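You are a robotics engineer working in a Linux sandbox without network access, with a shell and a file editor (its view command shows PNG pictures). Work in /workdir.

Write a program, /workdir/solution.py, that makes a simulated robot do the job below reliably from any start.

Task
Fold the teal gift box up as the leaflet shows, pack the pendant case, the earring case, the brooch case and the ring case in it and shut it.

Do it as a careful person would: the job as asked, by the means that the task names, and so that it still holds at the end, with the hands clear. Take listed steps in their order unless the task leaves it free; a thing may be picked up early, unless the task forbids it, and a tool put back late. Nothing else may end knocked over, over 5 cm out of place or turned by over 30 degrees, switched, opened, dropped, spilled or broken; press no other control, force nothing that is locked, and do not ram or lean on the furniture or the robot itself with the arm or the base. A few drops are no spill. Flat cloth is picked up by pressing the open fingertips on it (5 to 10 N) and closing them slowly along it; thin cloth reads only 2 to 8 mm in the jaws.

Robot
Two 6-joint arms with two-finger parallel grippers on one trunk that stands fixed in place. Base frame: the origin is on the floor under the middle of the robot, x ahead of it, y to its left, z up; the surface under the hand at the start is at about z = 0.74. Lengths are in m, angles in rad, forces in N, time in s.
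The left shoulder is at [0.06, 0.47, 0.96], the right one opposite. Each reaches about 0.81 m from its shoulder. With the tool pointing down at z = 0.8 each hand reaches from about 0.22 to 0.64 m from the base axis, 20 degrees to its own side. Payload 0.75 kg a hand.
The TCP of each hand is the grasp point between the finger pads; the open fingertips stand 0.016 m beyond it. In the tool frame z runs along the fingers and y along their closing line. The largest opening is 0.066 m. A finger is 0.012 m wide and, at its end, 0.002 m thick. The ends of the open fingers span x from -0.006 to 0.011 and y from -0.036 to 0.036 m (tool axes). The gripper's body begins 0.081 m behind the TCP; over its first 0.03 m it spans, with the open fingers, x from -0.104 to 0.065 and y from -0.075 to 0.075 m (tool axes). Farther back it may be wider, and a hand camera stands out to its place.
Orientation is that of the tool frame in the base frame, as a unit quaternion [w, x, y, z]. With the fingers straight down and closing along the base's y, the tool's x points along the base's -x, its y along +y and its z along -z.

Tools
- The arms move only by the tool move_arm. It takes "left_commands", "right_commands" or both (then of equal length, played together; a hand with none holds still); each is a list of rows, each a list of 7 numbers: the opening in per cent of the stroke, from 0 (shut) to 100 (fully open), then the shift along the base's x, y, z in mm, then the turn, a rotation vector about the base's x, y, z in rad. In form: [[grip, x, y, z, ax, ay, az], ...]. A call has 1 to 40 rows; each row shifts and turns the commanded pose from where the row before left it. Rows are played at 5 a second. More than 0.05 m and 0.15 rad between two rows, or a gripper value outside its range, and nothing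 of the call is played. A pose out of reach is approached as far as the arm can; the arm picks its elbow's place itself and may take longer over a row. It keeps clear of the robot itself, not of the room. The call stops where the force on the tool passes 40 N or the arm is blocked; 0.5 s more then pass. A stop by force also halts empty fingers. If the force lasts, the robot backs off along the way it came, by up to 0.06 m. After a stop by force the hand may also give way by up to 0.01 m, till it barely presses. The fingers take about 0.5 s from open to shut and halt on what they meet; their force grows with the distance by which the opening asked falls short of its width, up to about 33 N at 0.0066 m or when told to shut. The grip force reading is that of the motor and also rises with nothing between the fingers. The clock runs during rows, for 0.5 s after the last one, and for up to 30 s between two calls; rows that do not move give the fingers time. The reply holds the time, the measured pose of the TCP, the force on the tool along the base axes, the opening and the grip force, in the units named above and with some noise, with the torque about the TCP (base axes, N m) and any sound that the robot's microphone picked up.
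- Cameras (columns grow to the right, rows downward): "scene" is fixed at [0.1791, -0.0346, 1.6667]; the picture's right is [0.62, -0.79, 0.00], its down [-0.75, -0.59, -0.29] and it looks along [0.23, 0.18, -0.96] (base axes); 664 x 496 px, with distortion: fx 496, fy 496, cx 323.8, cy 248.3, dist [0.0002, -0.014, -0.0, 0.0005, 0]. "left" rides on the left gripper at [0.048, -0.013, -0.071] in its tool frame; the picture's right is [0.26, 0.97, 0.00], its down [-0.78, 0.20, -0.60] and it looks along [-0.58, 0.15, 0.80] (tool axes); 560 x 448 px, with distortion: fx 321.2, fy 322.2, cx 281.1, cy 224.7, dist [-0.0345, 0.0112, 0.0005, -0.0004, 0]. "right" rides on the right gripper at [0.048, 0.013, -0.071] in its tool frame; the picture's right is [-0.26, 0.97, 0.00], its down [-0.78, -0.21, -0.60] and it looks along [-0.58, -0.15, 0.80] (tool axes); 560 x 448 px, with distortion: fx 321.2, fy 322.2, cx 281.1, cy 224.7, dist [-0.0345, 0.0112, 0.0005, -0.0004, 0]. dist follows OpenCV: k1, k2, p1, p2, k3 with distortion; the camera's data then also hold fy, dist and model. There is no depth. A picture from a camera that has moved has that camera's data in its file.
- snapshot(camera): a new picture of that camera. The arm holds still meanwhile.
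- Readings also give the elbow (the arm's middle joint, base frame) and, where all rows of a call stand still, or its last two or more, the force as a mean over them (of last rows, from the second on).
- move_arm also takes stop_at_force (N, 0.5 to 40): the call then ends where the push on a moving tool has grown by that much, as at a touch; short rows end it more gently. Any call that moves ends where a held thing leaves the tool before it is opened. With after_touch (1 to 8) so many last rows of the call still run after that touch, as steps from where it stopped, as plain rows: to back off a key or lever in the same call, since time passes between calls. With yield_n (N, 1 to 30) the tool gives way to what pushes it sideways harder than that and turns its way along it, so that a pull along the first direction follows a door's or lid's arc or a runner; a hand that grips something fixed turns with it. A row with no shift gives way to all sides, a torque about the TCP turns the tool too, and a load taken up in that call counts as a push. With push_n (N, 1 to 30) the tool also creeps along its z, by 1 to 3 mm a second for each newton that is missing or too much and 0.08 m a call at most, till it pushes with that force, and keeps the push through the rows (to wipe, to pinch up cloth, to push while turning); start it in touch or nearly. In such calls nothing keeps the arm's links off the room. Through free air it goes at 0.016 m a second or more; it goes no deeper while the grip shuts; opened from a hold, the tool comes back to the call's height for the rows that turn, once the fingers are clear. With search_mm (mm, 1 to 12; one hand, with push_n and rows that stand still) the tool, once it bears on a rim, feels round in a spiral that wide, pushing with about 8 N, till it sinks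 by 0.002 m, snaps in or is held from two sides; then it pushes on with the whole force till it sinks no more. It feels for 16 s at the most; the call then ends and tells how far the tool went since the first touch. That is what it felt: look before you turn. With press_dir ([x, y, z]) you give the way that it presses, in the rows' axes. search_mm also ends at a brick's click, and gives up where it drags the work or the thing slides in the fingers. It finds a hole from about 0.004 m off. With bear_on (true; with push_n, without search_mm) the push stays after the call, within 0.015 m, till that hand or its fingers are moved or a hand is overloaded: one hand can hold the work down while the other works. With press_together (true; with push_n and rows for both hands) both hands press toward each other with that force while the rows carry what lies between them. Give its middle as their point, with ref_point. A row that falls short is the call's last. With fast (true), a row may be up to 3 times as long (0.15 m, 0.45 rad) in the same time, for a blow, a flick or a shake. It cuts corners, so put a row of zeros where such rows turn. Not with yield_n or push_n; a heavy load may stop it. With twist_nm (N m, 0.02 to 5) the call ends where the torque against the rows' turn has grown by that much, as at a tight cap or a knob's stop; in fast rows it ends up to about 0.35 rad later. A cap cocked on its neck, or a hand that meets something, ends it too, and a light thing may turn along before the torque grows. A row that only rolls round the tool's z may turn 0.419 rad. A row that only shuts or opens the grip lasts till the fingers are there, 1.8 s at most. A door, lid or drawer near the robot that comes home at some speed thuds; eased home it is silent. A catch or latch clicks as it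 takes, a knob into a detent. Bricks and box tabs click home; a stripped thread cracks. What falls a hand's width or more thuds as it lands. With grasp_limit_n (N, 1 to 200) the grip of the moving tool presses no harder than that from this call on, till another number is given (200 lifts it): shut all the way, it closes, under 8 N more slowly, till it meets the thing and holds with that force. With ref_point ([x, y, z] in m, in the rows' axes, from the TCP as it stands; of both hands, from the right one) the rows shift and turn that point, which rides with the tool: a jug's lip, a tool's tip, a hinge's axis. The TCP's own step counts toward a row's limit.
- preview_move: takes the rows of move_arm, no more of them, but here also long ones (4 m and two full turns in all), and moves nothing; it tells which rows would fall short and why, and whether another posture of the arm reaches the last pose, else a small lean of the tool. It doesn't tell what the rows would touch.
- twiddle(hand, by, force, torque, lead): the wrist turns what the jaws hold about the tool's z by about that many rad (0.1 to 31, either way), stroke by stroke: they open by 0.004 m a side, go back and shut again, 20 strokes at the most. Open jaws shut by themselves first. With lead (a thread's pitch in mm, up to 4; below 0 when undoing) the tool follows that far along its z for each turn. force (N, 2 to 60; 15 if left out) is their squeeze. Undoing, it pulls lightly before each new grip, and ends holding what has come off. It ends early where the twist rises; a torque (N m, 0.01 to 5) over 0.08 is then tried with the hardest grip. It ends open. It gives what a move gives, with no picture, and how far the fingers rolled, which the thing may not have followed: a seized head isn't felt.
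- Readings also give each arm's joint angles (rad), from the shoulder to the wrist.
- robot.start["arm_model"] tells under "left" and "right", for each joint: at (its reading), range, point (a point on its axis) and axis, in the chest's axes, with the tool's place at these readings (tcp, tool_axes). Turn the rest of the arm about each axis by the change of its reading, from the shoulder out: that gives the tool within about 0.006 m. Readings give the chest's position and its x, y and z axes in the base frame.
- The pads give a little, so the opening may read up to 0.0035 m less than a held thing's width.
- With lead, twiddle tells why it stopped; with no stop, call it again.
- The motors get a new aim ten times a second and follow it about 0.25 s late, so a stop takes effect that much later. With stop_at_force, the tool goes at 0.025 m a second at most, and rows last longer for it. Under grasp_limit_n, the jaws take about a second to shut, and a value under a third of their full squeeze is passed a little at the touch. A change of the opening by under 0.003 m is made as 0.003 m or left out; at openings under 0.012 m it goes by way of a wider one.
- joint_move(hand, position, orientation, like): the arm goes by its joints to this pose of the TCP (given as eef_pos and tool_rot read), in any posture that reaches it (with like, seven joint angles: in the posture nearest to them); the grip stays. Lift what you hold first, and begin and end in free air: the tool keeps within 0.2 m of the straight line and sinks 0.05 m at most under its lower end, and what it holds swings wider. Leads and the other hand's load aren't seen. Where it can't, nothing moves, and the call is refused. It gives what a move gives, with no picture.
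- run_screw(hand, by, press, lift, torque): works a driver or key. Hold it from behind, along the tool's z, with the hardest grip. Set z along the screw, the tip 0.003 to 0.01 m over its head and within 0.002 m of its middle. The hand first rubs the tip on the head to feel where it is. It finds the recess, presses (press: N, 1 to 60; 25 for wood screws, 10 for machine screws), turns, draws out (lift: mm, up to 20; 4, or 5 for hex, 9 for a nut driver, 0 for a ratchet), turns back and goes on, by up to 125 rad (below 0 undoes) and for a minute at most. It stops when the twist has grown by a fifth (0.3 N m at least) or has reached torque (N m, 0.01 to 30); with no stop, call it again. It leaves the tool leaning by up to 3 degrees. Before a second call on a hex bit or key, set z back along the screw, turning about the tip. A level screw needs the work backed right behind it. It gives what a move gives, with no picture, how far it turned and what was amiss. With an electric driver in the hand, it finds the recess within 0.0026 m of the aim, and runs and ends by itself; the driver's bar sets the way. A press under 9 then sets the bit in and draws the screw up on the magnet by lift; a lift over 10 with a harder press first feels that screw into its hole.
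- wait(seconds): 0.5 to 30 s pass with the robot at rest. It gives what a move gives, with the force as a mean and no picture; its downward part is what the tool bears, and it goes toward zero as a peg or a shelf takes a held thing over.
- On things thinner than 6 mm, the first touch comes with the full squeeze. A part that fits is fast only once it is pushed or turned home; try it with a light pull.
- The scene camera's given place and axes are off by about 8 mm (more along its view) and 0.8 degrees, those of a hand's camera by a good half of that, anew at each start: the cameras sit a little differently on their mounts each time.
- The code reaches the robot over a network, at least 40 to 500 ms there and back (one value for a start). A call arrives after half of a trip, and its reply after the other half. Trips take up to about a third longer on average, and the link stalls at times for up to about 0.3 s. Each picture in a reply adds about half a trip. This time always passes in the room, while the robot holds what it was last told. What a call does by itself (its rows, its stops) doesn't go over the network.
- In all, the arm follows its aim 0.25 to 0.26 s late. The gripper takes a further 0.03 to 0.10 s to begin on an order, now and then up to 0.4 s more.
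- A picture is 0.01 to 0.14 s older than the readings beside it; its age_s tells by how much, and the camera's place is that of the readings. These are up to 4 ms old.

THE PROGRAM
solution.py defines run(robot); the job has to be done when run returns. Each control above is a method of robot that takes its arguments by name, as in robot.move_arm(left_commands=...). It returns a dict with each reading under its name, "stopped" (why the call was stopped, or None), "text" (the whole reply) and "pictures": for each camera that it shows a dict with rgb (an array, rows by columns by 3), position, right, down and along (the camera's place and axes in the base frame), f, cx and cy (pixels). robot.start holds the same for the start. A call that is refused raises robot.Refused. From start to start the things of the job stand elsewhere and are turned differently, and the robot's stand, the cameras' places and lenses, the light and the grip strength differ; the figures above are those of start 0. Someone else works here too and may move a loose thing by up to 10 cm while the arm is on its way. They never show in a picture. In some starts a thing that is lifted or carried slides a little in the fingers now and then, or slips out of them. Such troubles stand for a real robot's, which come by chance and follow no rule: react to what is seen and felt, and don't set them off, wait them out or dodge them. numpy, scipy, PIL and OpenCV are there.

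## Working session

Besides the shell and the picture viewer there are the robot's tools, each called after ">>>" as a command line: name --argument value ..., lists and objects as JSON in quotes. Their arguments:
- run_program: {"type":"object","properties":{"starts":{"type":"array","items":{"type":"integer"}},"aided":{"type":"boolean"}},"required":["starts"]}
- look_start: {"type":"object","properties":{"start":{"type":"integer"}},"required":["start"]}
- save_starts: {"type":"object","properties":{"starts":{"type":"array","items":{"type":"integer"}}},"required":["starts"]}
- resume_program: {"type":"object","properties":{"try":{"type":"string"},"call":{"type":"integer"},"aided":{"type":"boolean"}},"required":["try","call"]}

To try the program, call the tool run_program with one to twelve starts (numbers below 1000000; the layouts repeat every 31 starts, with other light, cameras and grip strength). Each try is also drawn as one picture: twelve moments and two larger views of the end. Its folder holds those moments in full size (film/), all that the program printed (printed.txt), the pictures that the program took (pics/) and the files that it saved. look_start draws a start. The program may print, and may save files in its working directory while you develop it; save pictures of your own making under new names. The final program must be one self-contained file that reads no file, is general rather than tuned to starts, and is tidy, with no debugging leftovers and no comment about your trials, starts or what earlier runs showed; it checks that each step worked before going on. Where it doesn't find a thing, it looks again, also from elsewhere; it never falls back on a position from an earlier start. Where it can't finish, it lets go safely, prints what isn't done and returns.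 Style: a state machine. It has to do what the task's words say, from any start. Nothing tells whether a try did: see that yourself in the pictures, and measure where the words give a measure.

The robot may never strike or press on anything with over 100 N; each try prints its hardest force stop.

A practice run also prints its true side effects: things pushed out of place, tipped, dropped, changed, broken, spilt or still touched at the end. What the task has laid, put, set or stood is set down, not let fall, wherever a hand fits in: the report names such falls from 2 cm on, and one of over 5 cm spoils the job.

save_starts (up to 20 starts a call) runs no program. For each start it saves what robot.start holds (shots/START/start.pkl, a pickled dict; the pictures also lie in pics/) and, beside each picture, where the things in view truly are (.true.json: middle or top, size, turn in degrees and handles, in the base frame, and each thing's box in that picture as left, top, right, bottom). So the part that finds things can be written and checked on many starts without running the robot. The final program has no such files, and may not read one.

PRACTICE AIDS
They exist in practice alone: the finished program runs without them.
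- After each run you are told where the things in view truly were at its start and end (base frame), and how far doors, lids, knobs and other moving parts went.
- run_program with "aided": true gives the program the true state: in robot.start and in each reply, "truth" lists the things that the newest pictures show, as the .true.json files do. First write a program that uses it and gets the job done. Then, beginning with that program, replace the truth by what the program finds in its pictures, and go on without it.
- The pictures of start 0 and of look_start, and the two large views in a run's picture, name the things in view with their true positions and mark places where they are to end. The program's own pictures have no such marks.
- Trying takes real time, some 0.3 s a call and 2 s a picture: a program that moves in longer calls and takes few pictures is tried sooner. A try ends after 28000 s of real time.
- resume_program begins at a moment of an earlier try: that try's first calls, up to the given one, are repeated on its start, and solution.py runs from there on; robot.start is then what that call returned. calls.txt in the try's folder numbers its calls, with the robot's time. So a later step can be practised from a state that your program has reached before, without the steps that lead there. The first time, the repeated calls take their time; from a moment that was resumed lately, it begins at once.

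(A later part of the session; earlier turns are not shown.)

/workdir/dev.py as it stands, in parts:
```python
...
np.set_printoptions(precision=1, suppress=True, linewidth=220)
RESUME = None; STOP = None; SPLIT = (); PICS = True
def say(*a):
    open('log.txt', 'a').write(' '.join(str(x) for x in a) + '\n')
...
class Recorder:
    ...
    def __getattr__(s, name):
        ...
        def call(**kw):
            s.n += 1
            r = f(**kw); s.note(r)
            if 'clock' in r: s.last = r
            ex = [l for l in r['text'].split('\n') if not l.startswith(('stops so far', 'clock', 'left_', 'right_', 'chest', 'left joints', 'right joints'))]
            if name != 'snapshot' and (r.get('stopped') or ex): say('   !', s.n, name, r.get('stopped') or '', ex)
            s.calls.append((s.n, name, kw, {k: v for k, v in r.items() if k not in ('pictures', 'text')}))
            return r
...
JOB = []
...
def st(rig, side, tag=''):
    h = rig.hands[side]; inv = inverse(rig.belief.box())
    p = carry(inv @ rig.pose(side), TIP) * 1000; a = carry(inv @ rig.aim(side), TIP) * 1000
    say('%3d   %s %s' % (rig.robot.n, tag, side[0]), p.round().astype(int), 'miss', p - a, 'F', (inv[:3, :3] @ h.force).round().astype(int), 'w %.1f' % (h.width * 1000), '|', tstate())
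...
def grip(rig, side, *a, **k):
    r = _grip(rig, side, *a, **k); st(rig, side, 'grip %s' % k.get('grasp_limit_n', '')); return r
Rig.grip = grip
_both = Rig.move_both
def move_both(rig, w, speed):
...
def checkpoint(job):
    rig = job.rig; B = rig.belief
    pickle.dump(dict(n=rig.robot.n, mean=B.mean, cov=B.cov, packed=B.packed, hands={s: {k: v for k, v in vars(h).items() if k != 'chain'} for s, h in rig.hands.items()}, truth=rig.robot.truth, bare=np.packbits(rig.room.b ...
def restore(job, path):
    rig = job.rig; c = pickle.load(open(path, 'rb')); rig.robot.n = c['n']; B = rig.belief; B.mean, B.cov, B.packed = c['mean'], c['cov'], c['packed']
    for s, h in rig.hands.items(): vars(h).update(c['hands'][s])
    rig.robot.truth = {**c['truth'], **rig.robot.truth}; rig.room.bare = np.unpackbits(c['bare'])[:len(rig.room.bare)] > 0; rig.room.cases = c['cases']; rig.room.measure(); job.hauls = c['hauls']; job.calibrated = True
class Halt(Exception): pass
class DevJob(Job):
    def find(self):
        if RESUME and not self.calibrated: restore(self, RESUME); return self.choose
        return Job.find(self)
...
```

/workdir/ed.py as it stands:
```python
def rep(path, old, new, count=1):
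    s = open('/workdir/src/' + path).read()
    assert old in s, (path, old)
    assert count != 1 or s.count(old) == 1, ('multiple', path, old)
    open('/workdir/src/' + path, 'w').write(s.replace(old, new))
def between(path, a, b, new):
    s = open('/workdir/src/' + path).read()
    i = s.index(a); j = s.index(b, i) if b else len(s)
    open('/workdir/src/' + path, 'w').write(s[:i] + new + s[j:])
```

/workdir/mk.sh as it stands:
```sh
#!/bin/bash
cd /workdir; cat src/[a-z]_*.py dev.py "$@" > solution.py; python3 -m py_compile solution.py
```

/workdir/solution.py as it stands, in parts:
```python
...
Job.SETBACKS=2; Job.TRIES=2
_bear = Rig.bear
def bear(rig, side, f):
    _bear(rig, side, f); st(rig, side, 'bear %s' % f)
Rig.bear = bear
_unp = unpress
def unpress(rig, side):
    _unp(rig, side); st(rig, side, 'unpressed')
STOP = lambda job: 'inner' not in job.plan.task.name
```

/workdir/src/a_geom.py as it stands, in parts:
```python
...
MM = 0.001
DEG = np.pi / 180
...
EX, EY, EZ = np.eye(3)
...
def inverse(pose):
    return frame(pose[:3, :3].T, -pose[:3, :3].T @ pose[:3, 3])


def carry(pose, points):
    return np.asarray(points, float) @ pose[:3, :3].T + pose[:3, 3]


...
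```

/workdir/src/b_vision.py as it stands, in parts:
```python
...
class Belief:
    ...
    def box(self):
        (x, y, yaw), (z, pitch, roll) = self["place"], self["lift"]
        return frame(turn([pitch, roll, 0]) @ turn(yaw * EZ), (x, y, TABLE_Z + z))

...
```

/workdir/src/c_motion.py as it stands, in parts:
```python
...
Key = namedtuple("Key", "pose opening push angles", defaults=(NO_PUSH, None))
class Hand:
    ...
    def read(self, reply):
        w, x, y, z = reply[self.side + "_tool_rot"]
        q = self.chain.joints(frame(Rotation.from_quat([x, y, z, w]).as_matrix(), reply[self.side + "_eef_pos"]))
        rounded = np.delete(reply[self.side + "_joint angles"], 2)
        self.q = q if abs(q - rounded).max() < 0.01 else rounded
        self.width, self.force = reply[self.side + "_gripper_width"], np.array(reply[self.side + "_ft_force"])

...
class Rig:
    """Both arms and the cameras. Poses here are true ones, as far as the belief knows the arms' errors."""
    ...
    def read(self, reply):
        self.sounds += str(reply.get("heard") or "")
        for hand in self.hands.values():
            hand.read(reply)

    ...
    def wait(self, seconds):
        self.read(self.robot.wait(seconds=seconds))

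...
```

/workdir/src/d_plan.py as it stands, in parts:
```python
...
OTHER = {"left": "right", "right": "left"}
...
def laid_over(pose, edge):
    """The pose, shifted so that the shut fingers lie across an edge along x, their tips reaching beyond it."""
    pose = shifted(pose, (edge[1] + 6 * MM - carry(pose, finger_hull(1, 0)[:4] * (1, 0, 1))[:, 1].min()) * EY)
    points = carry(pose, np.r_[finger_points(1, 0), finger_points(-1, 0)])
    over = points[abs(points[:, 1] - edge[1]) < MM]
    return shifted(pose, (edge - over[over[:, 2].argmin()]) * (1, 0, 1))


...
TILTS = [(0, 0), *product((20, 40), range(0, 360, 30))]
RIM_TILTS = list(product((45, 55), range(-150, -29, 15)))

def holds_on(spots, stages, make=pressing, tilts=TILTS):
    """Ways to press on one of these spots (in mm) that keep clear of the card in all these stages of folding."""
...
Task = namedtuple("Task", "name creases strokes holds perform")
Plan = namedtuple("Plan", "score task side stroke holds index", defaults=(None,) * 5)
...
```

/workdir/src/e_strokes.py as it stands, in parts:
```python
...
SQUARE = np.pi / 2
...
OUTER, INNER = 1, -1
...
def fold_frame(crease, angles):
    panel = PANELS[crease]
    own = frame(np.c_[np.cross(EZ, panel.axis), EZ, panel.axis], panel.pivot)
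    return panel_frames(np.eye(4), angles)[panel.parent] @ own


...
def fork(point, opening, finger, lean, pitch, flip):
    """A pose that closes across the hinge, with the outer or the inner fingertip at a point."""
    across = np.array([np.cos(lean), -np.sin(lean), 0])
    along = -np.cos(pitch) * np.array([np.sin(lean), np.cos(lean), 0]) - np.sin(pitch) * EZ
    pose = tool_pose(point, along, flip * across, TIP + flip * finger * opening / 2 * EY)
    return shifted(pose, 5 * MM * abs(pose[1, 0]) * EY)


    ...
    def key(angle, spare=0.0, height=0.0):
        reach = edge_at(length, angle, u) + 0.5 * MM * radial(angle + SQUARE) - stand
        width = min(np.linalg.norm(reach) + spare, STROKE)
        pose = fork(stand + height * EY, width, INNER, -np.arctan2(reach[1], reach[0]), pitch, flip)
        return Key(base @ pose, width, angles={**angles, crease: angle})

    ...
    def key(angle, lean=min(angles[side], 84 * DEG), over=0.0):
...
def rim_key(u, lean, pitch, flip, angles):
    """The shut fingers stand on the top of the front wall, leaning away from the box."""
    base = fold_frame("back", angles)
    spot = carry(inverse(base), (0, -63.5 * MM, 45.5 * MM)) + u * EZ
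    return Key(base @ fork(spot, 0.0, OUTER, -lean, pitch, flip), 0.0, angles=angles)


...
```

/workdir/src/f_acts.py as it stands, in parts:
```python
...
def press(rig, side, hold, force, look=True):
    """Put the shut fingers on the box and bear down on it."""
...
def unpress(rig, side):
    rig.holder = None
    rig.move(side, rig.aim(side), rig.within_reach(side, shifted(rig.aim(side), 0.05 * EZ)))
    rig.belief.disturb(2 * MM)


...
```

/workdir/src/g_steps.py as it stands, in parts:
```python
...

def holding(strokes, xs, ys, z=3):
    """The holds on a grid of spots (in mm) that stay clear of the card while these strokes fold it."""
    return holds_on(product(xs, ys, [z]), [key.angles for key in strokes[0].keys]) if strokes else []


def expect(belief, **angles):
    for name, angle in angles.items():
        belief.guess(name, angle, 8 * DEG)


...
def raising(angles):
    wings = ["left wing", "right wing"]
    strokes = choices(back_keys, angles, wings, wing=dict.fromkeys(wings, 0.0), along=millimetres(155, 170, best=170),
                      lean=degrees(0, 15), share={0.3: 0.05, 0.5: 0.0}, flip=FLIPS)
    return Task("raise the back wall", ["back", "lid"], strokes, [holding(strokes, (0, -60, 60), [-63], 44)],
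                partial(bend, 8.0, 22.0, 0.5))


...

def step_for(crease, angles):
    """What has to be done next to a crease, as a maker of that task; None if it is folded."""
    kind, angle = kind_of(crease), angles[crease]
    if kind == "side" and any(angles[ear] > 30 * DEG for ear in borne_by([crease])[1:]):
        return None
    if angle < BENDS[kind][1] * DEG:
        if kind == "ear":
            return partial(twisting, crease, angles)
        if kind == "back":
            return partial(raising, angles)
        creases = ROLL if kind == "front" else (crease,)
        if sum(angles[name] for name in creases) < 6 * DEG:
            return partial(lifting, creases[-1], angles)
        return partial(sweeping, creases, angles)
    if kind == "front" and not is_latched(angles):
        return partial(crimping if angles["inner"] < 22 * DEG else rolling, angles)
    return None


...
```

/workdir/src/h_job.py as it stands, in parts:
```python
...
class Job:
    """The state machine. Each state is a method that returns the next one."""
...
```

```bash
cd /workdir && cut -c1-190 runs/064_start14/log.txt | sed 's/ T [0-9]* [0-9]* 741//' | head -90
```

```text
262 == choose t=662
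262 PLAN 2s fold the inner wall down right 0.15 [-0.03, 0.559, 0.0, -1.0] [([4, 57, 17], [0.698, 1.571, 4.712]), ([-70, -56, 62], [0.785, -2.618, 3.142])] 3 [395.4  49.3 -17.5]
264  look s ok 227/295 0.93 B 395 79 y-47.5   | T 399 83 742 y-48 t0 fr 34? top 13? in 37? Ls 83 Rs 80? LF 86? RF 84? 
264 PLAN 2s fold the inner wall down right 0.15 [-0.03, 0.559, 0.0, -1.0] [([4, 57, 17], [0.698, 1.571, 4.712]), ([-70, -56, 62], [0.785, -2.618, 3.142])] 3 [395.4  49.3 -17.5]
266  look l ok 75/77 0.99 B 397 80 y-47.4   | T 399 83 742 y-48 t0 fr 34 top 13 in 37 Ls 83 Rs 80 LF 86 RF 84? 
267   f [34, 16, 36] l [-89  -1  21] miss [-2.8 -0.5 -1.1] F [1 0 2] w 30.0 | T 399 83 742 y-48 t0 fr 34 top 13 in 37 Ls 83 Rs 80 LF 86 RF 84?
268   grip 15 l [-91   0  18] miss [-4.1 -0.3 -3.5] F [-1  0  6] w 2.2 | y-48 t0 fr 34 top 13 in 37 Ls 91 Rs 80 LF 87 RF 84?
270   grip 200 l [-53 -64  23] miss [-0.1  0.4  0.7] F [-6  1  1] w 30.2 | T 398 53 742 y-18 t0 fr 34 top 13 in 37 Ls 83 Rs 80 LF 86 RF 84?
273  look l ok 197/224 0.99 B 394 50 y-17.8   | T 398 53 742 y-18 t0 fr 34 top 13 in 37 Ls 83 Rs 80 LF 86 RF 84 
273 == choose t=684
273 PLAN 1s fold the inner wall down right 0.20 [-0.03, 0.559, 0.0, -1.0] [([4, 57, 17], [0.698, 1.571, 4.712]), ([-70, -56, 62], [0.785, -2.618, 3.142])]  
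275  look l ok 82/94 0.98 B 397 48 y-17.6   | T 398 53 742 y-18 t0 fr 34 top 13? in 37? Ls 83 Rs 80 LF 86 RF 84 
278   f [34, 15, 37] l [ 2 48  4] miss [ 1.9  1.7 -0.4] F [-3  1 16] w 0.0 | y-18 t0 fr 34 top 13? in 37? Ls 83 Rs 80 LF 86 RF 84
278   bear 18.0 l [ 2 48  4] miss [ 1.9  1.7 -0.4] F [-3  1 16] w 0.0 | y-18 t0 fr 34 top 13? in 37? Ls 83 Rs 80 LF 86 RF 84
280  look r ok 55/89 0.94 B 395 48 y-17.9   | y-18 t0 fr 34 top 13 in 37 Ls 83 Rs 80 LF 86? RF 84 
281   h [34, 15, 38] r [  30 -133   42] miss [ 0.2 -2.4 -1.2] F [-2 -5  1] w 47.9 | y-18 t0 fr 34 top 13 in 37 Ls 83 Rs 80 LF 86? RF 84
282   h [61, 18, 44] r [ 31 -95  54] miss [ 0.8 -1.6 -2.6] F [-2 -7  1] w 47.6 | y-18 t0 fr 64 top 14 in 40 Ls 83 Rs 80 LF 86? RF 84
283   h [88, 22, 50] r [ 31 -59  43] miss [ 0.9 -4.  -5.1] F [-3 -8  4] w 47.6 | y-18 t0 fr 91 top 21 in 54 Ls 83 Rs 79 LF 92 RF 93
284   h [88, 22, 64] r [ 31 -54  36] miss [ 1.  -3.2 -5.3] F [-2 -7  6] w 44.5 | y-18 t0 fr 92 top 27 in 65 Ls 82 Rs 79 LF 102 RF 98
285   h [88, 22, 79] r [ 31 -53  30] miss [ 0.8 -2.6 -3.1] F [-3 -7  6] w 41.7 | y-18 t0 fr 91 top 30 in 77 Ls 82 Rs 79 LF 98 RF 95
286   h [88, 22, 93] r [ 31 -51  27] miss [1.1 0.3 0.3] F [-1 -5  9] w 39.2 | y-18 t0 fr 91 top 28 in 86 Ls 82 Rs 80 LF 97 RF 94
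   ! 287 move_arm stopped in row 2 (right hand): the held thing left the tool; the commanded pose is now the measured one ['stopped in row 2 (right hand): the held thing left the tool; the c
290   h [88, 22, 108] r [ 31 -51  25] miss [1.1 2.8 3.5] F [ 0 -3 12] w 33.3 | y-18 t0 fr 91 top 26 in 98 Ls 82 Rs 81 LF 93 RF 93
291   h [88, 33, 117] r [ 31 -53  22] miss [0.7 3.8 6.6] F [-2 -5 12] w 26.0 | y-17 t0 fr 89 top 30 in 109 Ls 83 Rs 83 LF 89 RF 89
292   h [88, 55, 122] r [ 30 -58  20] miss [0.3 6.  7.8] F [-1 -1  9] w 17.6 | y-17 t0 fr 89 top 42 in 115 Ls 85 Rs 85 LF 89 RF 89
294   grip  r [ 30 -62  17] miss [0.  1.8 5. ] F [ 1  0 10] w 8.1 | y-17 t0 fr 91 top 56 in 122 Ls 87 Rs 87 LF 90 RF 90
295   unpressed l [ 0 48 51] miss [-1.6  1.5 -3.2] F [ 5 -2 -3] w 0.0 | T 397 52 742 y-17 t0 fr 91 top 59 in 120 Ls 87 Rs 87 LF 90 RF 90
301   f [88, 55, 122] l [-64 -52  44] miss [-1.2  0.3 -3.3] F [ 0 -1 16] w 0.0 | T 397 52 742 y-17 t1 fr 91 top 60 in 119 Ls 87 Rs 87 LF 90 RF 90
302   bear 24.0 l [-64 -52  44] miss [-1.1  0.4 -3.4] F [-1  1 23] w 0.0 | T 397 52 742 y-17 t1 fr 91 top 60 in 119 Ls 87 Rs 87 LF 90 RF 90
302   bear 24 l [-64 -52  44] miss [-1.1  0.4 -3.4] F [-1  1 23] w 0.0 | T 397 52 742 y-17 t1 fr 91 top 60 in 119 Ls 87 Rs 87 LF 90 RF 90
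303   grip 8 r [ 30 -62  16] miss [0.2 1.6 4.5] F [ 0  0 12] w 8.1 | T 397 52 742 y-17 t1 fr 91 top 61 in 119 Ls 88 Rs 88 LF 90 RF 90
305   bear 27 l [-64 -52  44] miss [-1.1  0.5 -3.7] F [ 1  1 25] w 0.0 | T 397 52 742 y-17 t1 fr 90 top 62 in 118 Ls 88 Rs 88 LF 90 RF 90
306   grip 4 r [ 30 -62  16] miss [0.2 1.5 4.4] F [-1  1 11] w 8.1 | T 397 52 742 y-17 t1 fr 90 top 62 in 118 Ls 88 Rs 88 LF 90 RF 90
308   bear 30 l [-64 -52  44] miss [-1.2  0.7 -3.9] F [ 1 -1 29] w 0.0 | T 397 52 742 y-17 t1 fr 90 top 63 in 116 Ls 88 Rs 88 LF 90 RF 90
309   grip 1 r [ 30 -62  16] miss [0.  1.4 4.4] F [-1  0 10] w 8.1 | T 397 52 742 y-17 t1 fr 90 top 64 in 116 Ls 88 Rs 88 LF 90 RF 90
311   bear 33 l [-64 -51  43] miss [-1.3  0.8 -4.6] F [ 2 -2 33] w 0.0 | T 397 52 743 y-17 t1 fr 90 top 67 in 113 Ls 88 Rs 88 LF 90 RF 90
312   grip 1 r [ 30 -62  16] miss [-0.   1.2  4. ] F [0 0 9] w 8.4 | T 397 52 743 y-17 t1 fr 90 top 68 in 112 Ls 88 Rs 88 LF 90 RF 90
314   grip 200 r [ 30 -62  15] miss [-0.2  1.2  3.4] F [-1 -3  8] w 8.4 | T 397 52 742 y-17 t1 fr 90 top 73 in 108 Ls 88 Rs 88 LF 90 RF 90
315   unpressed l [-64 -51  97] miss [-1.9  1.2  0. ] F [-1  1 -3] w 0.0 | T 397 52 742 y-17 t0 fr 90 top 74 in 107 Ls 88 Rs 88 LF 90 RF 90
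318   f [34, 15, 37] l [ 0 47  4] miss [-0.3  0.8 -0.3] F [-1  1 15] w 0.0 | y-17 t0 fr 90 top 73 in 107 Ls 88 Rs 88 LF 90 RF 90
319   bear 18.0 l [ 0 47  4] miss [-0.3  0.8 -0.3] F [-2  1 17] w 0.0 | y-17 t0 fr 90 top 73 in 107 Ls 88 Rs 88 LF 90 RF 90
320   f [88, 44, 120] r [ 26 -58  12] miss [-3.6  2.  -1.7] F [ 3 11 -3] w 17.9 | y-17 t0 fr 89 top 60 in 105 Ls 88 Rs 88 LF 89 RF 89
321   f [88, 22, 115] r [ 27 -53  19] miss [-2.7  1.3  0.3] F [ 2  7 -2] w 31.1 | y-17 t0 fr 84 top 52 in 87 Ls 87 Rs 87 LF 89 RF 89
322   f [88, 22, 101] r [ 29 -52  22] miss [-1.4  0.3 -1.6] F [2 6 0] w 37.5 | y-17 t0 fr 81 top 49 in 80 Ls 87 Rs 87 LF 88 RF 88
323   f [88, 22, 86] r [ 30 -51  24] miss [-0.5 -0.7 -5.6] F [ 3  6 -4] w 40.6 | y-17 t0 fr 78 top 46 in 77 Ls 86 Rs 86 LF 88 RF 88
324   f [88, 22, 72] r [ 30 -53  30] miss [ 0.4 -2.9 -7. ] F [ 2  6 -6] w 43.7 | y-17 t0 fr 73 top 42 in 74 Ls 84 Rs 84 LF 87 RF 87
325   f [88, 22, 57] r [ 30 -56  38] miss [ 0.4 -2.8 -6.4] F [ 3  4 -5] w 46.8 | y-17 t0 fr 70 top 42 in 69 Ls 83 Rs 82 LF 86 RF 85
326   f [74, 20, 47] r [ 30 -73  54] miss [ 0.   0.8 -1.3] F [ 2  6 -3] w 46.5 | y-17 t0 fr 52 top 42 in 69 Ls 83 Rs 81 LF 86 RF 84
327   f [47, 16, 41] r [  32 -112   53] miss [1.8 1.2 0.8] F [ 3  6 -2] w 46.5 | y-17 t0 fr 52 top 42 in 69 Ls 83 Rs 81 LF 86? RF 84
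328   f [34, 15, 38] r [  32 -141   44] miss [1.8 0.8 0.9] F [ 1  5 -3] w 46.5 | y-17 t0 fr 52 top 42 in 69 Ls 83 Rs 81 LF 86? RF 84
329   f [34, 15, 38] r [  29 -156   63] miss [-1.  -0.7 -1.5] F [ 3  5 -4] w 46.5 | y-17 t0 fr 52 top 42 in 69 Ls 83 Rs 81 LF 86? RF 84
330   unpressed l [-1 47 55] miss [-1.2  0.8  0.7] F [ 5 -2 -3] w 0.0 | y-17 t0 fr 52 top 42 in 69 Ls 83 Rs 81 LF 86? RF 84
332  look r ok 174/188 0.99 B 393 51 y-17.7 fr 52 in 78 ['fr 54(4) in 72(4)'] | y-17 t0 fr 52 top 42? in 69 Ls 83 Rs 81 LF 86 RF 84 OFF [('in', 78, '69')]
335  look l ok 175/203 0.97 B 392 50 y-17.6 fr 56 in 69 ['fr 57(21) in 72(5)'] | y-17 t0 fr 52 top 42 in 69 Ls 83 Rs 81 LF 86 RF 84? OFF [('top', 34, '42')]
335 == choose t=792
335 PLAN 1s fold the inner wall down right 0.21 [-0.03, 0.559, 0.0, -1.0] [([4, 57, 17], [0.698, 1.571, 4.712]), ([-70, -56, 62], [0.785, -2.618, 3.142])]  
337  look l ok 85/105 0.98 B 393 50 y-17.4   | y-17 t0 fr 52 top 42? in 69 Ls 83 Rs 81 LF 86 RF 84 OFF [('fr', 58, '52')]
340   f [56, 34, 69] l [-2 48  4] miss [-1.7  1.6 -0.4] F [-5  0 15] w 0.0 | y-17 t0 fr 52 top 42? in 69 Ls 83 Rs 81 LF 86 RF 84
340   bear 18.0 l [-2 48  4] miss [-1.7  1.6 -0.4] F [-5  0 15] w 0.0 | y-17 t0 fr 52 top 42? in 69 Ls 83 Rs 81 LF 86 RF 84
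342  look r ok 88/96 0.99 B 391 47 y-17.9   | y-17 t0 fr 52 top 42 in 69 Ls 83 Rs 81 LF 86? RF 84 OFF [('top', 27, '42')]
343   h [58, 27, 73] r [ 30 -87  39] miss [ 0.1 -2.7 -2.7] F [-3 -5  2] w 47.6 | y-17 t0 fr 52 top 42 in 69 Ls 83 Rs 81 LF 86 RF 84
344   h [73, 24, 77] r [ 29 -71  36] miss [-0.8 -2.4 -2.6] F [-2 -6  2] w 47.6 | y-17 t0 fr 62 top 42 in 69 Ls 83 Rs 81 LF 86 RF 91
345   h [88, 22, 81] r [ 29 -56  27] miss [-0.8 -1.4 -3. ] F [-3 -6  5] w 51.0 | y-17 t0 fr 83 top 43 in 69 Ls 83 Rs 90 LF 88 RF 119
346   h [88, 22, 88] r [ 29 -53  27] miss [-0.9 -1.6 -0.7] F [-2 -8 10] w 44.0 | y-17 t0 fr 82 top 44 in 72 Ls 83 Rs 92 LF 88 RF 117
347   h [88, 22, 96] r [ 30 -51  27] miss [-0.2  0.8  2.4] F [-4 -9 12] w 41.2 | y-17 t0 fr 82 top 44 in 72 Ls 83 Rs 92 LF 88 RF 116
348   h [88, 22, 104] r [ 29 -50  28] miss [-0.6  2.7  6.3] F [-2 -1 11] w 37.8 | y-17 t0 fr 83 top 44 in 73 Ls 83 Rs 92 LF 88 RF 116
349   h [88, 22, 111] r [ 30 -50  28] miss [-0.4  4.2  8.6] F [-1 -4 12] w 35.8 | y-17 t0 fr 85 top 30 in 88 Ls 83 Rs 92 LF 89 RF 115
350   h [88, 33, 117] r [ 30 -50  31] miss [-0.3  7.7 14.8] F [-2 -4 16] w 32.8 | y-17 t0 fr 87 top 17 in 101 Ls 83 Rs 92 LF 89 RF 115
351   h [88, 55, 122] r [ 30 -49  34] miss [-0.3 14.7 22. ] F [-1  1 14] w 30.2 | y-17 t0 fr 90 top 4 in 113 Ls 83 Rs 92 LF 90 RF 114
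353   grip  r [ 30 -50  34] miss [-0.2 13.5 21.8] F [ 0  1 18] w 28.6 | y-18 t0 fr 90 top 2 in 116 Ls 83 Rs 92 LF 90 RF 111
354   f [88, 44, 120] r [ 30 -52  35] miss [ 0.3  8.  21.4] F [ 0  1 11] w 23.8 | y-18 t0 fr 91 top 2 in 116 Ls 83 Rs 92 LF 94 RF 111
355   f [88, 22, 115] r [ 30 -52  21] miss [0.5 3.  2.4] F [ 1  4 -5] w 30.8 | y-18 t0 fr 86 top 34 in 101 Ls 85 Rs 85 LF 89 RF 89
356   f [88, 22, 107] r [ 31 -51  23] miss [1.  2.5 2.1] F [ 2  7 -2] w 34.2 | y-18 t0 fr 84 top 33 in 96 Ls 85 Rs 85 LF 89 RF 89
357   f [88, 22, 100] r [ 31 -50  24] miss [1.4 2.1 1. ] F [ 3  6 -1] w 38.6 | y-18 t0 fr 81 top 33 in 91 Ls 85 Rs 85 LF 88 RF 88
358   f [88, 22, 92] r [ 32 -50  26] miss [1.8 1.1 0.5] F [ 2  6 -2] w 41.2 | y-18 t0 fr 79 top 31 in 88 Ls 84 Rs 84 LF 88 RF 88
359   f [88, 22, 85] r [ 32 -53  26] miss [ 2.   0.2 -2.9] F [ 3  7 -4] w 47.0 | y-18 t0 fr 58 top 23 in 70 Ls 83 Rs 81 LF 86 RF 84
360   f [80, 23, 79] r [ 31 -60  34] miss [ 1.3  0.7 -0.9] F [ 2  6 -4] w 47.3 | y-18 t0 fr 55 top 23 in 70 Ls 83 Rs 81 LF 86 RF 84
361   f [65, 25, 75] r [ 30 -74  41] miss [0.5 2.2 0. ] F [ 2  6 -3] w 47.3 | y-18 t0 fr 49 top 22 in 69 Ls 83 Rs 81 LF 86 RF 84
362   f [58, 27, 73] r [ 31 -93  41] miss [ 0.7  3.4 -0.5] F [ 2  6 -2] w 47.3 | y-18 t0 fr 34 top 20 in 67 Ls 83 Rs 81 LF 86 RF 84
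363   f [58, 27, 73] r [  29 -110   62] miss [-0.7  0.4 -1.1] F [ 3  5 -4] w 47.3 | y-18 t0 fr 41 top 14 in 56 Ls 83 Rs 81 LF 86? RF 84
364   unpressed l [ 0 51 53] miss [-1.4  1.6 -1.3] F [ 4  0 -4] w 0.0 | y-18 t0 fr 41 top 14 in 56 Ls 83 Rs 81 LF 86 RF 84
366  look r ok 184/202 0.97 B 394 50 y-17.8 fr 42 in 54 ['fr 42(36) in 45(4)'] | y-18 t0 fr 41 top 14 in 56 Ls 83 Rs 81 LF 86 RF 84? 
366 == choose t=847
366 PLAN 1s fold the inner wall down right 0.21 [-0.03, 0.559, 0.0, -1.0] [([4, 57, 17], [0.698, 1.571, 4.712]), ([-70, -56, 62], [0.785, -2.618, 3.142])]  
366 GIVE UP it did not work to fold the inner wall down
369   grip 200 l [-3 49 54] miss [0.1 0.7 0.5] F [ 0  0 -1] w 26.0 | y-18 t0 fr 41 top 14 in 56 Ls 83 Rs 81 LF 86 RF 84?
371   grip 200 r [ -70 -131   91] miss [0.2 0.6 0.9] F [-1 -1  0] w 66.1 | y-18 t0 fr 41 top 14 in 56 Ls 83 Rs 81? LF 86 RF 84?
END 373 {'fold the inner wall down': 3} ['it did not work to fold the inner wall down'] Ls 83? Rs 81? LF 86? RF 84? LB 86 RB 83? fr 41? top 14? in 56? bk 0 lid -0 Lw 0 Rw 0 flap 0
```

```bash
cd /workdir && python3 - <<'EOF'
s=open('dev.py').read()
s=s.replace("RESUME = None; STOP = None;","RESUME = None; THEN = None; STOP = None;")
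s=s.replace("restore(self, RESUME); return self.choose","restore(self, RESUME); return (lambda: THEN(self)) if THEN else self.choose")
s=s.replace("_both = Rig.move_both","""_bear = Rig.bear
def bear(rig, side, f):
    n = rig.robot.n; _bear(rig, side, f)
    if rig.robot.n > n: st(rig, side, 'bear %s' % f)
Rig.bear = bear
_both = Rig.move_both""")
s=s.replace("if name != 'snapshot' and (r.get('stopped') or ex): say('   !', s.n, name, r.get('stopped') or '', ex)","if name != 'snapshot' and (r.get('stopped') or ex): say('   !', s.n, name, (r.get('stopped') or '')[:70] or ex)")
open('dev.py','w').write(s)
EOF
cat > x0.py <<'EOF'
RESUME='/workdir/runs/064_start14/ck_273.pkl'
def latch(rig, side, hold):
    other, rig.sounds = OTHER[side], ""
    expect(rig.belief, front=SQUARE, top=58 * DEG, inner=122 * DEG)
    unpress(rig, other)
    press(rig, other, hold, 24.0, look=False)
    checkpoint(JOB[0])
    for w in (10, 10, 0, 12.5, 0):
        rig.grip(side, w * MM); rig.wait(1.0); st(rig, other, 'w%s' % w)
    raise Halt('x')
EOF
./mk.sh x0.py
```

```text
(no output)
```

>>> resume_program --try "064_start14" --call 273 --aided true

```text
start 14: the program ran to its end; ended at 738 s after 28 calls; force stops 0; side effects: set box front is still touched; set box inner is still touched; set box roll is still touched; picture: runs/065_start14/film.png
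truly, at the start (base frame, m): teal gift box middle [0.374, 0.113, 0.741], turned -55.0 degrees; pendant case middle [0.412, -0.235, 0.752], turned 6.0 degrees; teal gift box inside top [0.376, 0.114, 0.743], turned -55.0 degrees; earring case middle [0.494, -0.232, 0.752], turned -4.0 degrees; brooch case middle [0.409, -0.155, 0.752], turned -1.0 degrees; ring case middle [0.491, -0.152, 0.752], turned 10.0 degrees; order tray middle [0.451, -0.193, 0.744], turned 2.0 degrees; polishing cloth middle [0.458, -0.447, 0.756], its own corners [[0.374, -0.413, 0.741], [0.354, -0.495, 0.742], [0.524, -0.445, 0.741], [0.495, -0.322, 0.741]], 32% lying open; teal gift box front wall middle [0.303, 0.063, 0.741], turned to -0.0 degrees (shut 90.0, open 0.0); teal gift box wall top middle [0.284, 0.05, 0.741], turned to -0.0 degrees (shut 90.0, open 0.0); teal gift box inner wall middle [0.265, 0.037, 0.741], turned to 0.0 degrees (shut 90.0, open 0.0); teal gift box left front ear middle [0.241, 0.15, 0.741], turned to -0.0 degrees (shut 90.0, open 0.0); teal gift box left side middle [0.313, 0.2, 0.741], turned to 0.0 degrees (shut 90.0, open 0.0); teal gift box right front ear middle [0.363, -0.025, 0.741], turned to -0.0 degrees (shut 90.0, open 0.0); teal gift box right side middle [0.435, 0.026, 0.741], turned to 0.0 degrees (shut 90.0, open 0.0); teal gift box back wall middle [0.445, 0.163, 0.741], turned to -0.0 degrees (shut 90.0, open 0.0)
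truly, at the end (base frame, m): teal gift box middle [0.399, 0.049, 0.741], turned -19.0 degrees; pendant case middle [0.412, -0.235, 0.752], turned 6.0 degrees; teal gift box inside top [0.4, 0.051, 0.743], turned -19.0 degrees; earring case middle [0.494, -0.232, 0.752], turned -4.0 degrees; brooch case middle [0.409, -0.155, 0.752], turned -1.0 degrees; ring case middle [0.491, -0.152, 0.752], turned 10.0 degrees; teal gift box right front ear middle [0.437, -0.032, 0.762], turned to 89.5 degrees (shut 90.0, open 0.0); teal gift box inner wall middle [0.379, -0.008, 0.763], turned to 98.5 degrees (shut 90.0, open 0.0); teal gift box front wall middle [0.377, -0.014, 0.762], turned to 89.8 degrees (shut 90.0, open 0.0); teal gift box wall top middle [0.378, -0.011, 0.782], turned to 82.2 degrees (shut 90.0, open 0.0); teal gift box left side middle [0.317, 0.078, 0.762], turned to 88.6 degrees (shut 90.0, open 0.0); teal gift box right side middle [0.482, 0.02, 0.762], turned to 88.6 degrees (shut 90.0, open 0.0); teal gift box left back ear middle [0.361, 0.131, 0.762], turned to 86.5 degrees (shut 90.0, open 0.0); teal gift box right back ear middle [0.482, 0.089, 0.762], turned to 83.4 degrees (shut 90.0, open 0.0); teal gift box back wall middle [0.428, 0.131, 0.742], turned to -0.0 degrees (shut 90.0, open 0.0); order tray middle [0.451, -0.193, 0.744], turned 2.0 degrees
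truly, parts that move: teal gift box front wall turns from 90 (shut) to 0 (open) degrees: -0 at the start, -0 to 90.7 on the way, 89.8 at the end; teal gift box wall top turns from 90 (shut) to 0 (open) degrees: -0 at the start, -0 to 82.2 on the way, 82.2 at the end; teal gift box inner wall turns from 90 (shut) to 0 (open) degrees: 0 at the start, 0 to 123.8 on the way, 98.5 at the end; teal gift box left front ear turns from 90 (shut) to 0 (open) degrees: -0 at the start, -0 to 90 on the way, 89.5 at the end; teal gift box left side turns from 90 (shut) to 0 (open) degrees: 0 at the start, 0 to 91 on the way, 88.6 at the end; teal gift box right front ear turns from 90 (shut) to 0 (open) degrees: -0 at the start, -0 to 90 on the way, 89.5 at the end; teal gift box right side turns from 90 (shut) to 0 (open) degrees: 0 at the start, 0 to 88.6 on the way, 88.6 at the end; teal gift box back wall turns from 90 (shut) to 0 (open) degrees: -0 at the start, -0.3 to 0.2 on the way, -0 at the end
```

```bash
cd /workdir && cat > L <<'EOF'
#!/bin/bash
# L [from] [to] [run-glob]: full log of the last run, short lines
d=$(ls -d /workdir/runs/${3:-*} | tail -1)
awk -v a=${1:-0} -v b=${2:-9999} '{n=($1=="!")?$2+0:$1+0} (n>=a && n<=b) || $1=="END" || $1 !~ /^[0-9!]/' $d/log.txt | grep -v "== choose" | sed -E 's/ T [0-9]+ [-0-9]+ 74[12]//; s/ +/ /g' | cut -c1-${W:-170}
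EOF
chmod +x L; ./L 280; ls runs/065*/ck*
```

```text
280 look r ok 60/93 0.95 B 395 49 y-18.0 | y-18 t0 fr 34 top 13 in 37 Ls 83 Rs 80 LF 86? RF 84 
281 h [88, 55, 122] r [ 31 -57 23] miss [ 1.2 6.4 11. ] F [-2 -3 12] w 20.4 | y-18 t0 fr 89 top 37 in 112 Ls 83? Rs 84 LF 89 RF 89
283 grip r [ 31 -62 20] miss [1.1 1.8 8.4] F [ -3 -11 15] w 9.2 | y-18 t0 fr 91 top 51 in 124 Ls 86 Rs 86 LF 90 RF 90
290 f [88, 55, 122] l [-63 -52 44] miss [-0.6 0.3 -3.2] F [ 2 0 21] w 0.0 | y-18 t1 fr 91 top 60 in 119 Ls 87 Rs 87 LF 90 RF 90
291 bear 24.0 l [-63 -52 44] miss [-0.5 0.3 -3.3] F [ 2 -1 24] w 0.0 | y-18 t1 fr 91 top 60 in 119 Ls 87 Rs 87 LF 90 RF 90
292 grip r [ 30 -64 9] miss [ 0.2 -0.5 -3. ] F [2 5 3] w 10.9 | y-19 t0 fr 90 top 71 in 108 Ls 88 Rs 88 LF 90 RF 90
293 w10 l [-63 -52 43] miss [-0.9 0.6 -4.1] F [ 2 -1 21] w 0.0 | y-19 t0 fr 90 top 71 in 108 Ls 88 Rs 88 LF 90 RF 90
294 grip r [ 30 -64 8] miss [ 0.1 -0.7 -3.5] F [0 0 3] w 10.9 | y-19 t0 fr 90 top 71 in 108 Ls 88 Rs 88 LF 90 RF 90
295 w10 l [-63 -52 43] miss [-0.9 0.7 -4.2] F [ 2 -1 22] w 0.0 | y-19 t0 fr 90 top 71 in 108 Ls 88 Rs 88 LF 90 RF 90
296 grip r [ 30 -64 8] miss [-0.1 -0.7 -3.8] F [0 0 7] w 8.1 | y-19 t0 fr 90 top 71 in 109 Ls 88 Rs 88 LF 90 RF 90
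297 w0 l [-63 -51 43] miss [-0.9 0.8 -4.3] F [ 2 -1 21] w 0.0 | y-19 t0 fr 90 top 72 in 109 Ls 88 Rs 88 LF 90 RF 90
 ! 298 move_arm ['heard: click, click']
298 grip r [ 30 -65 6] miss [-0.5 -1.5 -5.4] F [0 1 1] w 12.3 | y-19 t0 fr 90 top 81 in 98 Ls 88 Rs 88 LF 90 RF 90
299 w12.5 l [-63 -51 42] miss [-0.9 1.3 -5.5] F [ 1 -1 21] w 0.0 | y-19 t0 fr 90 top 82 in 98 Ls 88 Rs 88 LF 90 RF 90
300 grip r [ 29 -66 6] miss [-0.6 -2.5 -6.3] F [-2 -6 2] w 8.4 | y-19 t0 fr 90 top 82 in 98 Ls 88 Rs 88 LF 90 RF 90
301 w0 l [-64 -51 42] miss [-1.1 1.4 -5.7] F [ 2 -1 20] w 0.0 | y-20 t0 fr 90 top 82 in 98 Ls 89 Rs 89 LF 90 RF 90
halt before x
END 301 {} [] Ls 89 Rs 89 LF 90 RF 90 LB 86 RB 83 fr 90 top 82 in 98 bk -0 lid -0? Lw 0? Rw 0? flap 0?
runs/065_start14/ck_273.pkl
runs/065_start14/ck_291.pkl
```

```bash
cd /workdir && cat > x0.py <<'EOF'
RESUME='/workdir/runs/065_start14/ck_291.pkl'
def THEN(job):
    rig = job.rig; side, other = 'right', 'left'
    job.plan = Plan(0, Task('x', ['front', 'inner'], 0, 0, 0))
    for w in (13, 0, 13, 0):
        rig.grip(side, w * MM); rig.wait(0.5); st(rig, other, 'w%s' % w)
    raise Halt('x')
EOF
./mk.sh x0.py
```

```text
(no output)
```

>>> resume_program --try "065_start14" --call 291 --aided true

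```text
start 14: the program ran to its end; ended at 733 s after 8 calls; force stops 0; side effects: set box front is still touched; set box inner is still touched; set box roll is still touched; picture: runs/066_start14/film.png
truly, at the start (base frame, m): teal gift box middle [0.374, 0.113, 0.741], turned -55.0 degrees; pendant case middle [0.412, -0.235, 0.752], turned 6.0 degrees; teal gift box inside top [0.376, 0.114, 0.743], turned -55.0 degrees; earring case middle [0.494, -0.232, 0.752], turned -4.0 degrees; brooch case middle [0.409, -0.155, 0.752], turned -1.0 degrees; ring case middle [0.491, -0.152, 0.752], turned 10.0 degrees; order tray middle [0.451, -0.193, 0.744], turned 2.0 degrees; polishing cloth middle [0.458, -0.447, 0.756], its own corners [[0.374, -0.413, 0.741], [0.354, -0.495, 0.742], [0.524, -0.445, 0.741], [0.495, -0.322, 0.741]], 32% lying open; teal gift box front wall middle [0.303, 0.063, 0.741], turned to -0.0 degrees (shut 90.0, open 0.0); teal gift box wall top middle [0.284, 0.05, 0.741], turned to -0.0 degrees (shut 90.0, open 0.0); teal gift box inner wall middle [0.265, 0.037, 0.741], turned to 0.0 degrees (shut 90.0, open 0.0); teal gift box left front ear middle [0.241, 0.15, 0.741], turned to -0.0 degrees (shut 90.0, open 0.0); teal gift box left side middle [0.313, 0.2, 0.741], turned to 0.0 degrees (shut 90.0, open 0.0); teal gift box right front ear middle [0.363, -0.025, 0.741], turned to -0.0 degrees (shut 90.0, open 0.0); teal gift box right side middle [0.435, 0.026, 0.741], turned to 0.0 degrees (shut 90.0, open 0.0); teal gift box back wall middle [0.445, 0.163, 0.741], turned to -0.0 degrees (shut 90.0, open 0.0)
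truly, at the end (base frame, m): teal gift box middle [0.399, 0.049, 0.742], turned -19.0 degrees; pendant case middle [0.412, -0.235, 0.752], turned 6.0 degrees; teal gift box inside top [0.4, 0.051, 0.743], turned -19.0 degrees; earring case middle [0.494, -0.232, 0.752], turned -4.0 degrees; brooch case middle [0.409, -0.155, 0.752], turned -1.0 degrees; ring case middle [0.491, -0.152, 0.752], turned 10.0 degrees; teal gift box right front ear middle [0.437, -0.031, 0.762], turned to 89.5 degrees (shut 90.0, open 0.0); teal gift box inner wall middle [0.379, -0.008, 0.763], turned to 99.0 degrees (shut 90.0, open 0.0); teal gift box front wall middle [0.377, -0.014, 0.762], turned to 89.9 degrees (shut 90.0, open 0.0); teal gift box left front ear middle [0.32, 0.01, 0.762], turned to 89.5 degrees (shut 90.0, open 0.0); teal gift box wall top middle [0.378, -0.011, 0.782], turned to 81.7 degrees (shut 90.0, open 0.0); teal gift box left side middle [0.317, 0.078, 0.762], turned to 88.6 degrees (shut 90.0, open 0.0); teal gift box right side middle [0.481, 0.02, 0.762], turned to 88.5 degrees (shut 90.0, open 0.0); teal gift box left back ear middle [0.36, 0.131, 0.762], turned to 86.5 degrees (shut 90.0, open 0.0); teal gift box right back ear middle [0.482, 0.09, 0.762], turned to 83.4 degrees (shut 90.0, open 0.0); teal gift box back wall middle [0.428, 0.131, 0.742], turned to -0.0 degrees (shut 90.0, open 0.0)
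truly, parts that move: teal gift box front wall turns from 90 (shut) to 0 (open) degrees: -0 at the start, -0 to 90.7 on the way, 89.9 at the end; teal gift box wall top turns from 90 (shut) to 0 (open) degrees: -0 at the start, -0 to 81.7 on the way, 81.7 at the end; teal gift box inner wall turns from 90 (shut) to 0 (open) degrees: 0 at the start, 0 to 123.8 on the way, 99 at the end; teal gift box left front ear turns from 90 (shut) to 0 (open) degrees: -0 at the start, -0 to 90 on the way, 89.5 at the end; teal gift box left side turns from 90 (shut) to 0 (open) degrees: 0 at the start, 0 to 88.6 on the way, 88.6 at the end; teal gift box right front ear turns from 90 (shut) to 0 (open) degrees: -0 at the start, -0 to 90 on the way, 89.5 at the end; teal gift box right side turns from 90 (shut) to 0 (open) degrees: 0 at the start, 0 to 88.5 on the way, 88.5 at the end; teal gift box back wall turns from 90 (shut) to 0 (open) degrees: -0 at the start, -0.5 to 0.2 on the way, -0 at the end
```

```bash
cd /workdir && ./L 280
```

```text
292 grip r [ 30 -64 10] miss [ 0.3 -0.3 -1.8] F [2 5 3] w 13.4 | y-18 t0 fr 90 top 71 in 108 Ls 88 Rs 88 LF 90 RF 90
293 w13 l [-63 -52 43] miss [-0.8 0.5 -4.1] F [ 1 0 23] w 0.0 | y-18 t0 fr 90 top 71 in 108 Ls 88 Rs 88 LF 90 RF 90
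294 grip r [ 30 -64 10] miss [ 0.3 -0.4 -2.3] F [ 0 -1 7] w 8.1 | y-19 t0 fr 90 top 70 in 110 Ls 88 Rs 88 LF 90 RF 90
295 w0 l [-63 -52 43] miss [-0.8 0.7 -4.3] F [ 1 -1 20] w 0.0 | y-19 t0 fr 90 top 70 in 110 Ls 88 Rs 88 LF 90 RF 90
 ! 296 move_arm ['heard: click, click']
296 grip r [ 30 -65 6] miss [-0. -1.3 -5.5] F [1 1 3] w 13.4 | y-19 t0 fr 90 top 80 in 99 Ls 88 Rs 88 LF 90 RF 90
297 w13 l [-63 -51 42] miss [-1. 1.2 -5.4] F [ 2 1 20] w 0.0 | y-19 t0 fr 90 top 81 in 99 Ls 88 Rs 88 LF 90 RF 90
298 grip r [ 29 -66 6] miss [-0.5 -2.4 -6.2] F [-2 -7 1] w 8.4 | y-19 t0 fr 90 top 82 in 99 Ls 88 Rs 88 LF 90 RF 90
299 w0 l [-64 -51 42] miss [-1.1 1.2 -5.6] F [ 2 1 20] w 0.0 | y-19 t0 fr 90 top 82 in 99 Ls 88 Rs 88 LF 90 RF 90
halt before x
END 299 {} [] Ls 88 Rs 88 LF 90 RF 90 LB 86 RB 83 fr 90 top 82 in 99 bk -0 lid -0? Lw 0? Rw 0? flap 0?
```

```bash
cd /workdir && cat > e1.py <<'EOF'
from ed import *
between('g_steps.py', 'def latch(', 'def step_for', '''def latch(rig, side, hold):
    """The other hand presses on the wall top while this one pinches by fits. Returns whether the tabs clicked home."""
    other, rig.sounds = OTHER[side], ""
    expect(rig.belief, front=SQUARE, top=58 * DEG, inner=122 * DEG)
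    unpress(rig, other)
    press(rig, other, hold, 24.0, look=False)
    for force in (24, 24, 27, 30, 33, 33, 33):
        rig.bear(other, force)
        rig.grip(side, 13 * MM)
        rig.grip(side, 0.0)
        if rig.sounds.count("click") >= 2:
            return True
    unpress(rig, other)
    return False


''')
rep('g_steps.py', '''    return Task("raise the back wall", ["back", "lid"], strokes, [holding(strokes, (0, -60, 60), [-63], 44)],
                partial(bend, 8.0, 22.0, 0.5))''', '''    holds = holding(strokes, (0, -45, 45), [-28]) + holding(strokes, (0, -55, 55), RIM[1:2], RIM[2], leaning, RIM_TILTS)
    return Task("raise the back wall", ["back", "lid"], strokes, [holds], partial(bend, 8.0, 22.0, 0.5))''')
rep('g_steps.py', '''def holding(strokes, xs, ys, z=3):
    """The holds on a grid of spots (in mm) that stay clear of the card while these strokes fold it."""
    return holds_on(product(xs, ys, [z]), [key.angles for key in strokes[0].keys]) if strokes else []''',
'''def holding(strokes, xs, ys, z=3, *how):
    """The holds on a grid of spots (in mm) that stay clear of the card while these strokes fold it."""
    return holds_on(product(xs, ys, [z]), [key.angles for key in strokes[0].keys], *how) if strokes else []''')
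rep('d_plan.py', "RIM_TILTS = ", "RIM = np.array([0, -58.4, 44])             # the inner edge of the latched front wall's top, in mm\nRIM_TILTS = ")
rep('e_strokes.py', '''    """The shut fingers stand on the top of the front wall, leaning away from the box."""
    base = fold_frame("back", angles)
    spot = carry(inverse(base), (0, -63.5 * MM, 45.5 * MM)) + u * EZ
    return Key(base @ fork(spot, 0.0, OUTER, -lean, pitch, flip), 0.0, angles=angles)''', '''    """The shut fingers lie across the top of the front wall, leaning away from the box."""
    pose = fold_frame("back", angles) @ fork(np.zeros(3), 0.0, OUTER, -lean, pitch, flip)
    return Key(laid_over(pose, RIM * MM + u * EX), 0.0, angles=angles)''')
EOF
python3 e1.py; cat > x0.py <<'EOF'
SPLIT=('shut',)
RESUME='/workdir/runs/064_start14/ck_273.pkl'
Job.SETBACKS=3; Job.TRIES=3
EOF
./mk.sh x0.py
```

```text
(no output)
```

>>> resume_program --try "064_start14" --call 273 --aided true

```text
start 14: the program ran to its end; ended at 1755 s after 407 calls; force stops 0; side effects: none; picture: runs/067_start14/film.png
truly, at the start (base frame, m): teal gift box middle [0.374, 0.113, 0.741], turned -55.0 degrees; pendant case middle [0.412, -0.235, 0.752], turned 6.0 degrees; teal gift box inside top [0.376, 0.114, 0.743], turned -55.0 degrees; earring case middle [0.494, -0.232, 0.752], turned -4.0 degrees; brooch case middle [0.409, -0.155, 0.752], turned -1.0 degrees; ring case middle [0.491, -0.152, 0.752], turned 10.0 degrees; order tray middle [0.451, -0.193, 0.744], turned 2.0 degrees; polishing cloth middle [0.458, -0.447, 0.756], its own corners [[0.374, -0.413, 0.741], [0.354, -0.495, 0.742], [0.524, -0.445, 0.741], [0.495, -0.322, 0.741]], 32% lying open; teal gift box front wall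 middle [0.303, 0.063, 0.741], turned to -0.0 degrees (shut 90.0, open 0.0); teal gift box wall top middle [0.284, 0.05, 0.741], turned to -0.0 degrees (shut 90.0, open 0.0); teal gift box inner wall middle [0.265, 0.037, 0.741], turned to 0.0 degrees (shut 90.0, open 0.0); teal gift box left front ear middle [0.241, 0.15, 0.741], turned to -0.0 degrees (shut 90.0, open 0.0); teal gift box left side middle [0.313, 0.2, 0.741], turned to 0.0 degrees (shut 90.0, open 0.0); teal gift box right front ear middle [0.363, -0.025, 0.741], turned to -0.0 degrees (shut 90.0, open 0.0); teal gift box right side middle [0.435, 0.026, 0.741], turned to 0.0 degrees (shut 90.0, open 0.0); teal gift box back wall middle [0.445, 0.163, 0.741], turned to -0.0 degrees (shut 90.0, open 0.0)
truly, at the end (base frame, m): teal gift box middle [0.319, 0.004, 0.741], turned -36.0 degrees; pendant case middle [0.336, -0.034, 0.751], turned 143.0 degrees; teal gift box inside top [0.32, 0.005, 0.743], turned -36.0 degrees; earring case middle [0.284, 0.004, 0.751], turned -36.0 degrees; brooch case middle [0.361, 0.0, 0.751], turned 143.0 degrees; ring case middle [0.496, -0.152, 0.752], turned 10.0 degrees; folded work t-shirt middle [0.422, 0.541, 0.769], turned -89.0 degrees; polishing cloth middle [0.458, -0.447, 0.756], its own corners [[0.374, -0.413, 0.741], [0.354, -0.495, 0.742], [0.524, -0.445, 0.741], [0.495, -0.322, 0.741]], 32% lying open; folded work t-shirt middle [0.428, 0.533, 0.749], turned -91.0 degrees; teal gift box left lid wing middle [0.343, 0.172, 0.806], turned to 96.0 degrees (shut 90.0, open 0.0); teal gift box lid flap middle [0.441, 0.17, 0.838], turned to 64.6 degrees (shut 90.0, open 0.0); order tray middle [0.456, -0.193, 0.744], turned 2.0 degrees; teal gift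 box lid middle [0.411, 0.128, 0.792], turned to -0.3 degrees (shut 90.0, open 0.0); teal gift box left back ear middle [0.305, 0.093, 0.762], turned to 88.1 degrees (shut 90.0, open 0.0); teal gift box back wall middle [0.369, 0.071, 0.752], turned to 30.0 degrees (shut 90.0, open 0.0); teal gift box right lid wing middle [0.472, 0.076, 0.806], turned to 96.4 degrees (shut 90.0, open 0.0)
truly, parts that move: teal gift box front wall turns from 90 (shut) to 0 (open) degrees: -0 at the start, -0 to 90.7 on the way, 89.2 at the end; teal gift box wall top turns from 90 (shut) to 0 (open) degrees: -0 at the start, -0 to 87.3 on the way, 87.3 at the end; teal gift box inner wall turns from 90 (shut) to 0 (open) degrees: 0 at the start, 0 to 122.3 on the way, 91.7 at the end; teal gift box left front ear turns from 90 (shut) to 0 (open) degrees: -0 at the start, -0 to 89.9 on the way, 89.5 at the end; teal gift box left side turns from 90 (shut) to 0 (open) degrees: 0 at the start, 0 to 89.2 on the way, 89.1 at the end; teal gift box right front ear turns from 90 (shut) to 0 (open) degrees: -0 at the start, -0 to 89.9 on the way, 89.5 at the end; teal gift box right side turns from 90 (shut) to 0 (open) degrees: 0 at the start, 0 to 88.9 on the way, 88.9 at the end; teal gift box back wall turns from 90 (shut) to 0 (open) degrees: -0 at the start, -0.5 to 30.2 on the way, 30 at the end
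Not done: packing the pendant case, packing the ring case, shutting the lid (the pendant case is not to be seen).
```

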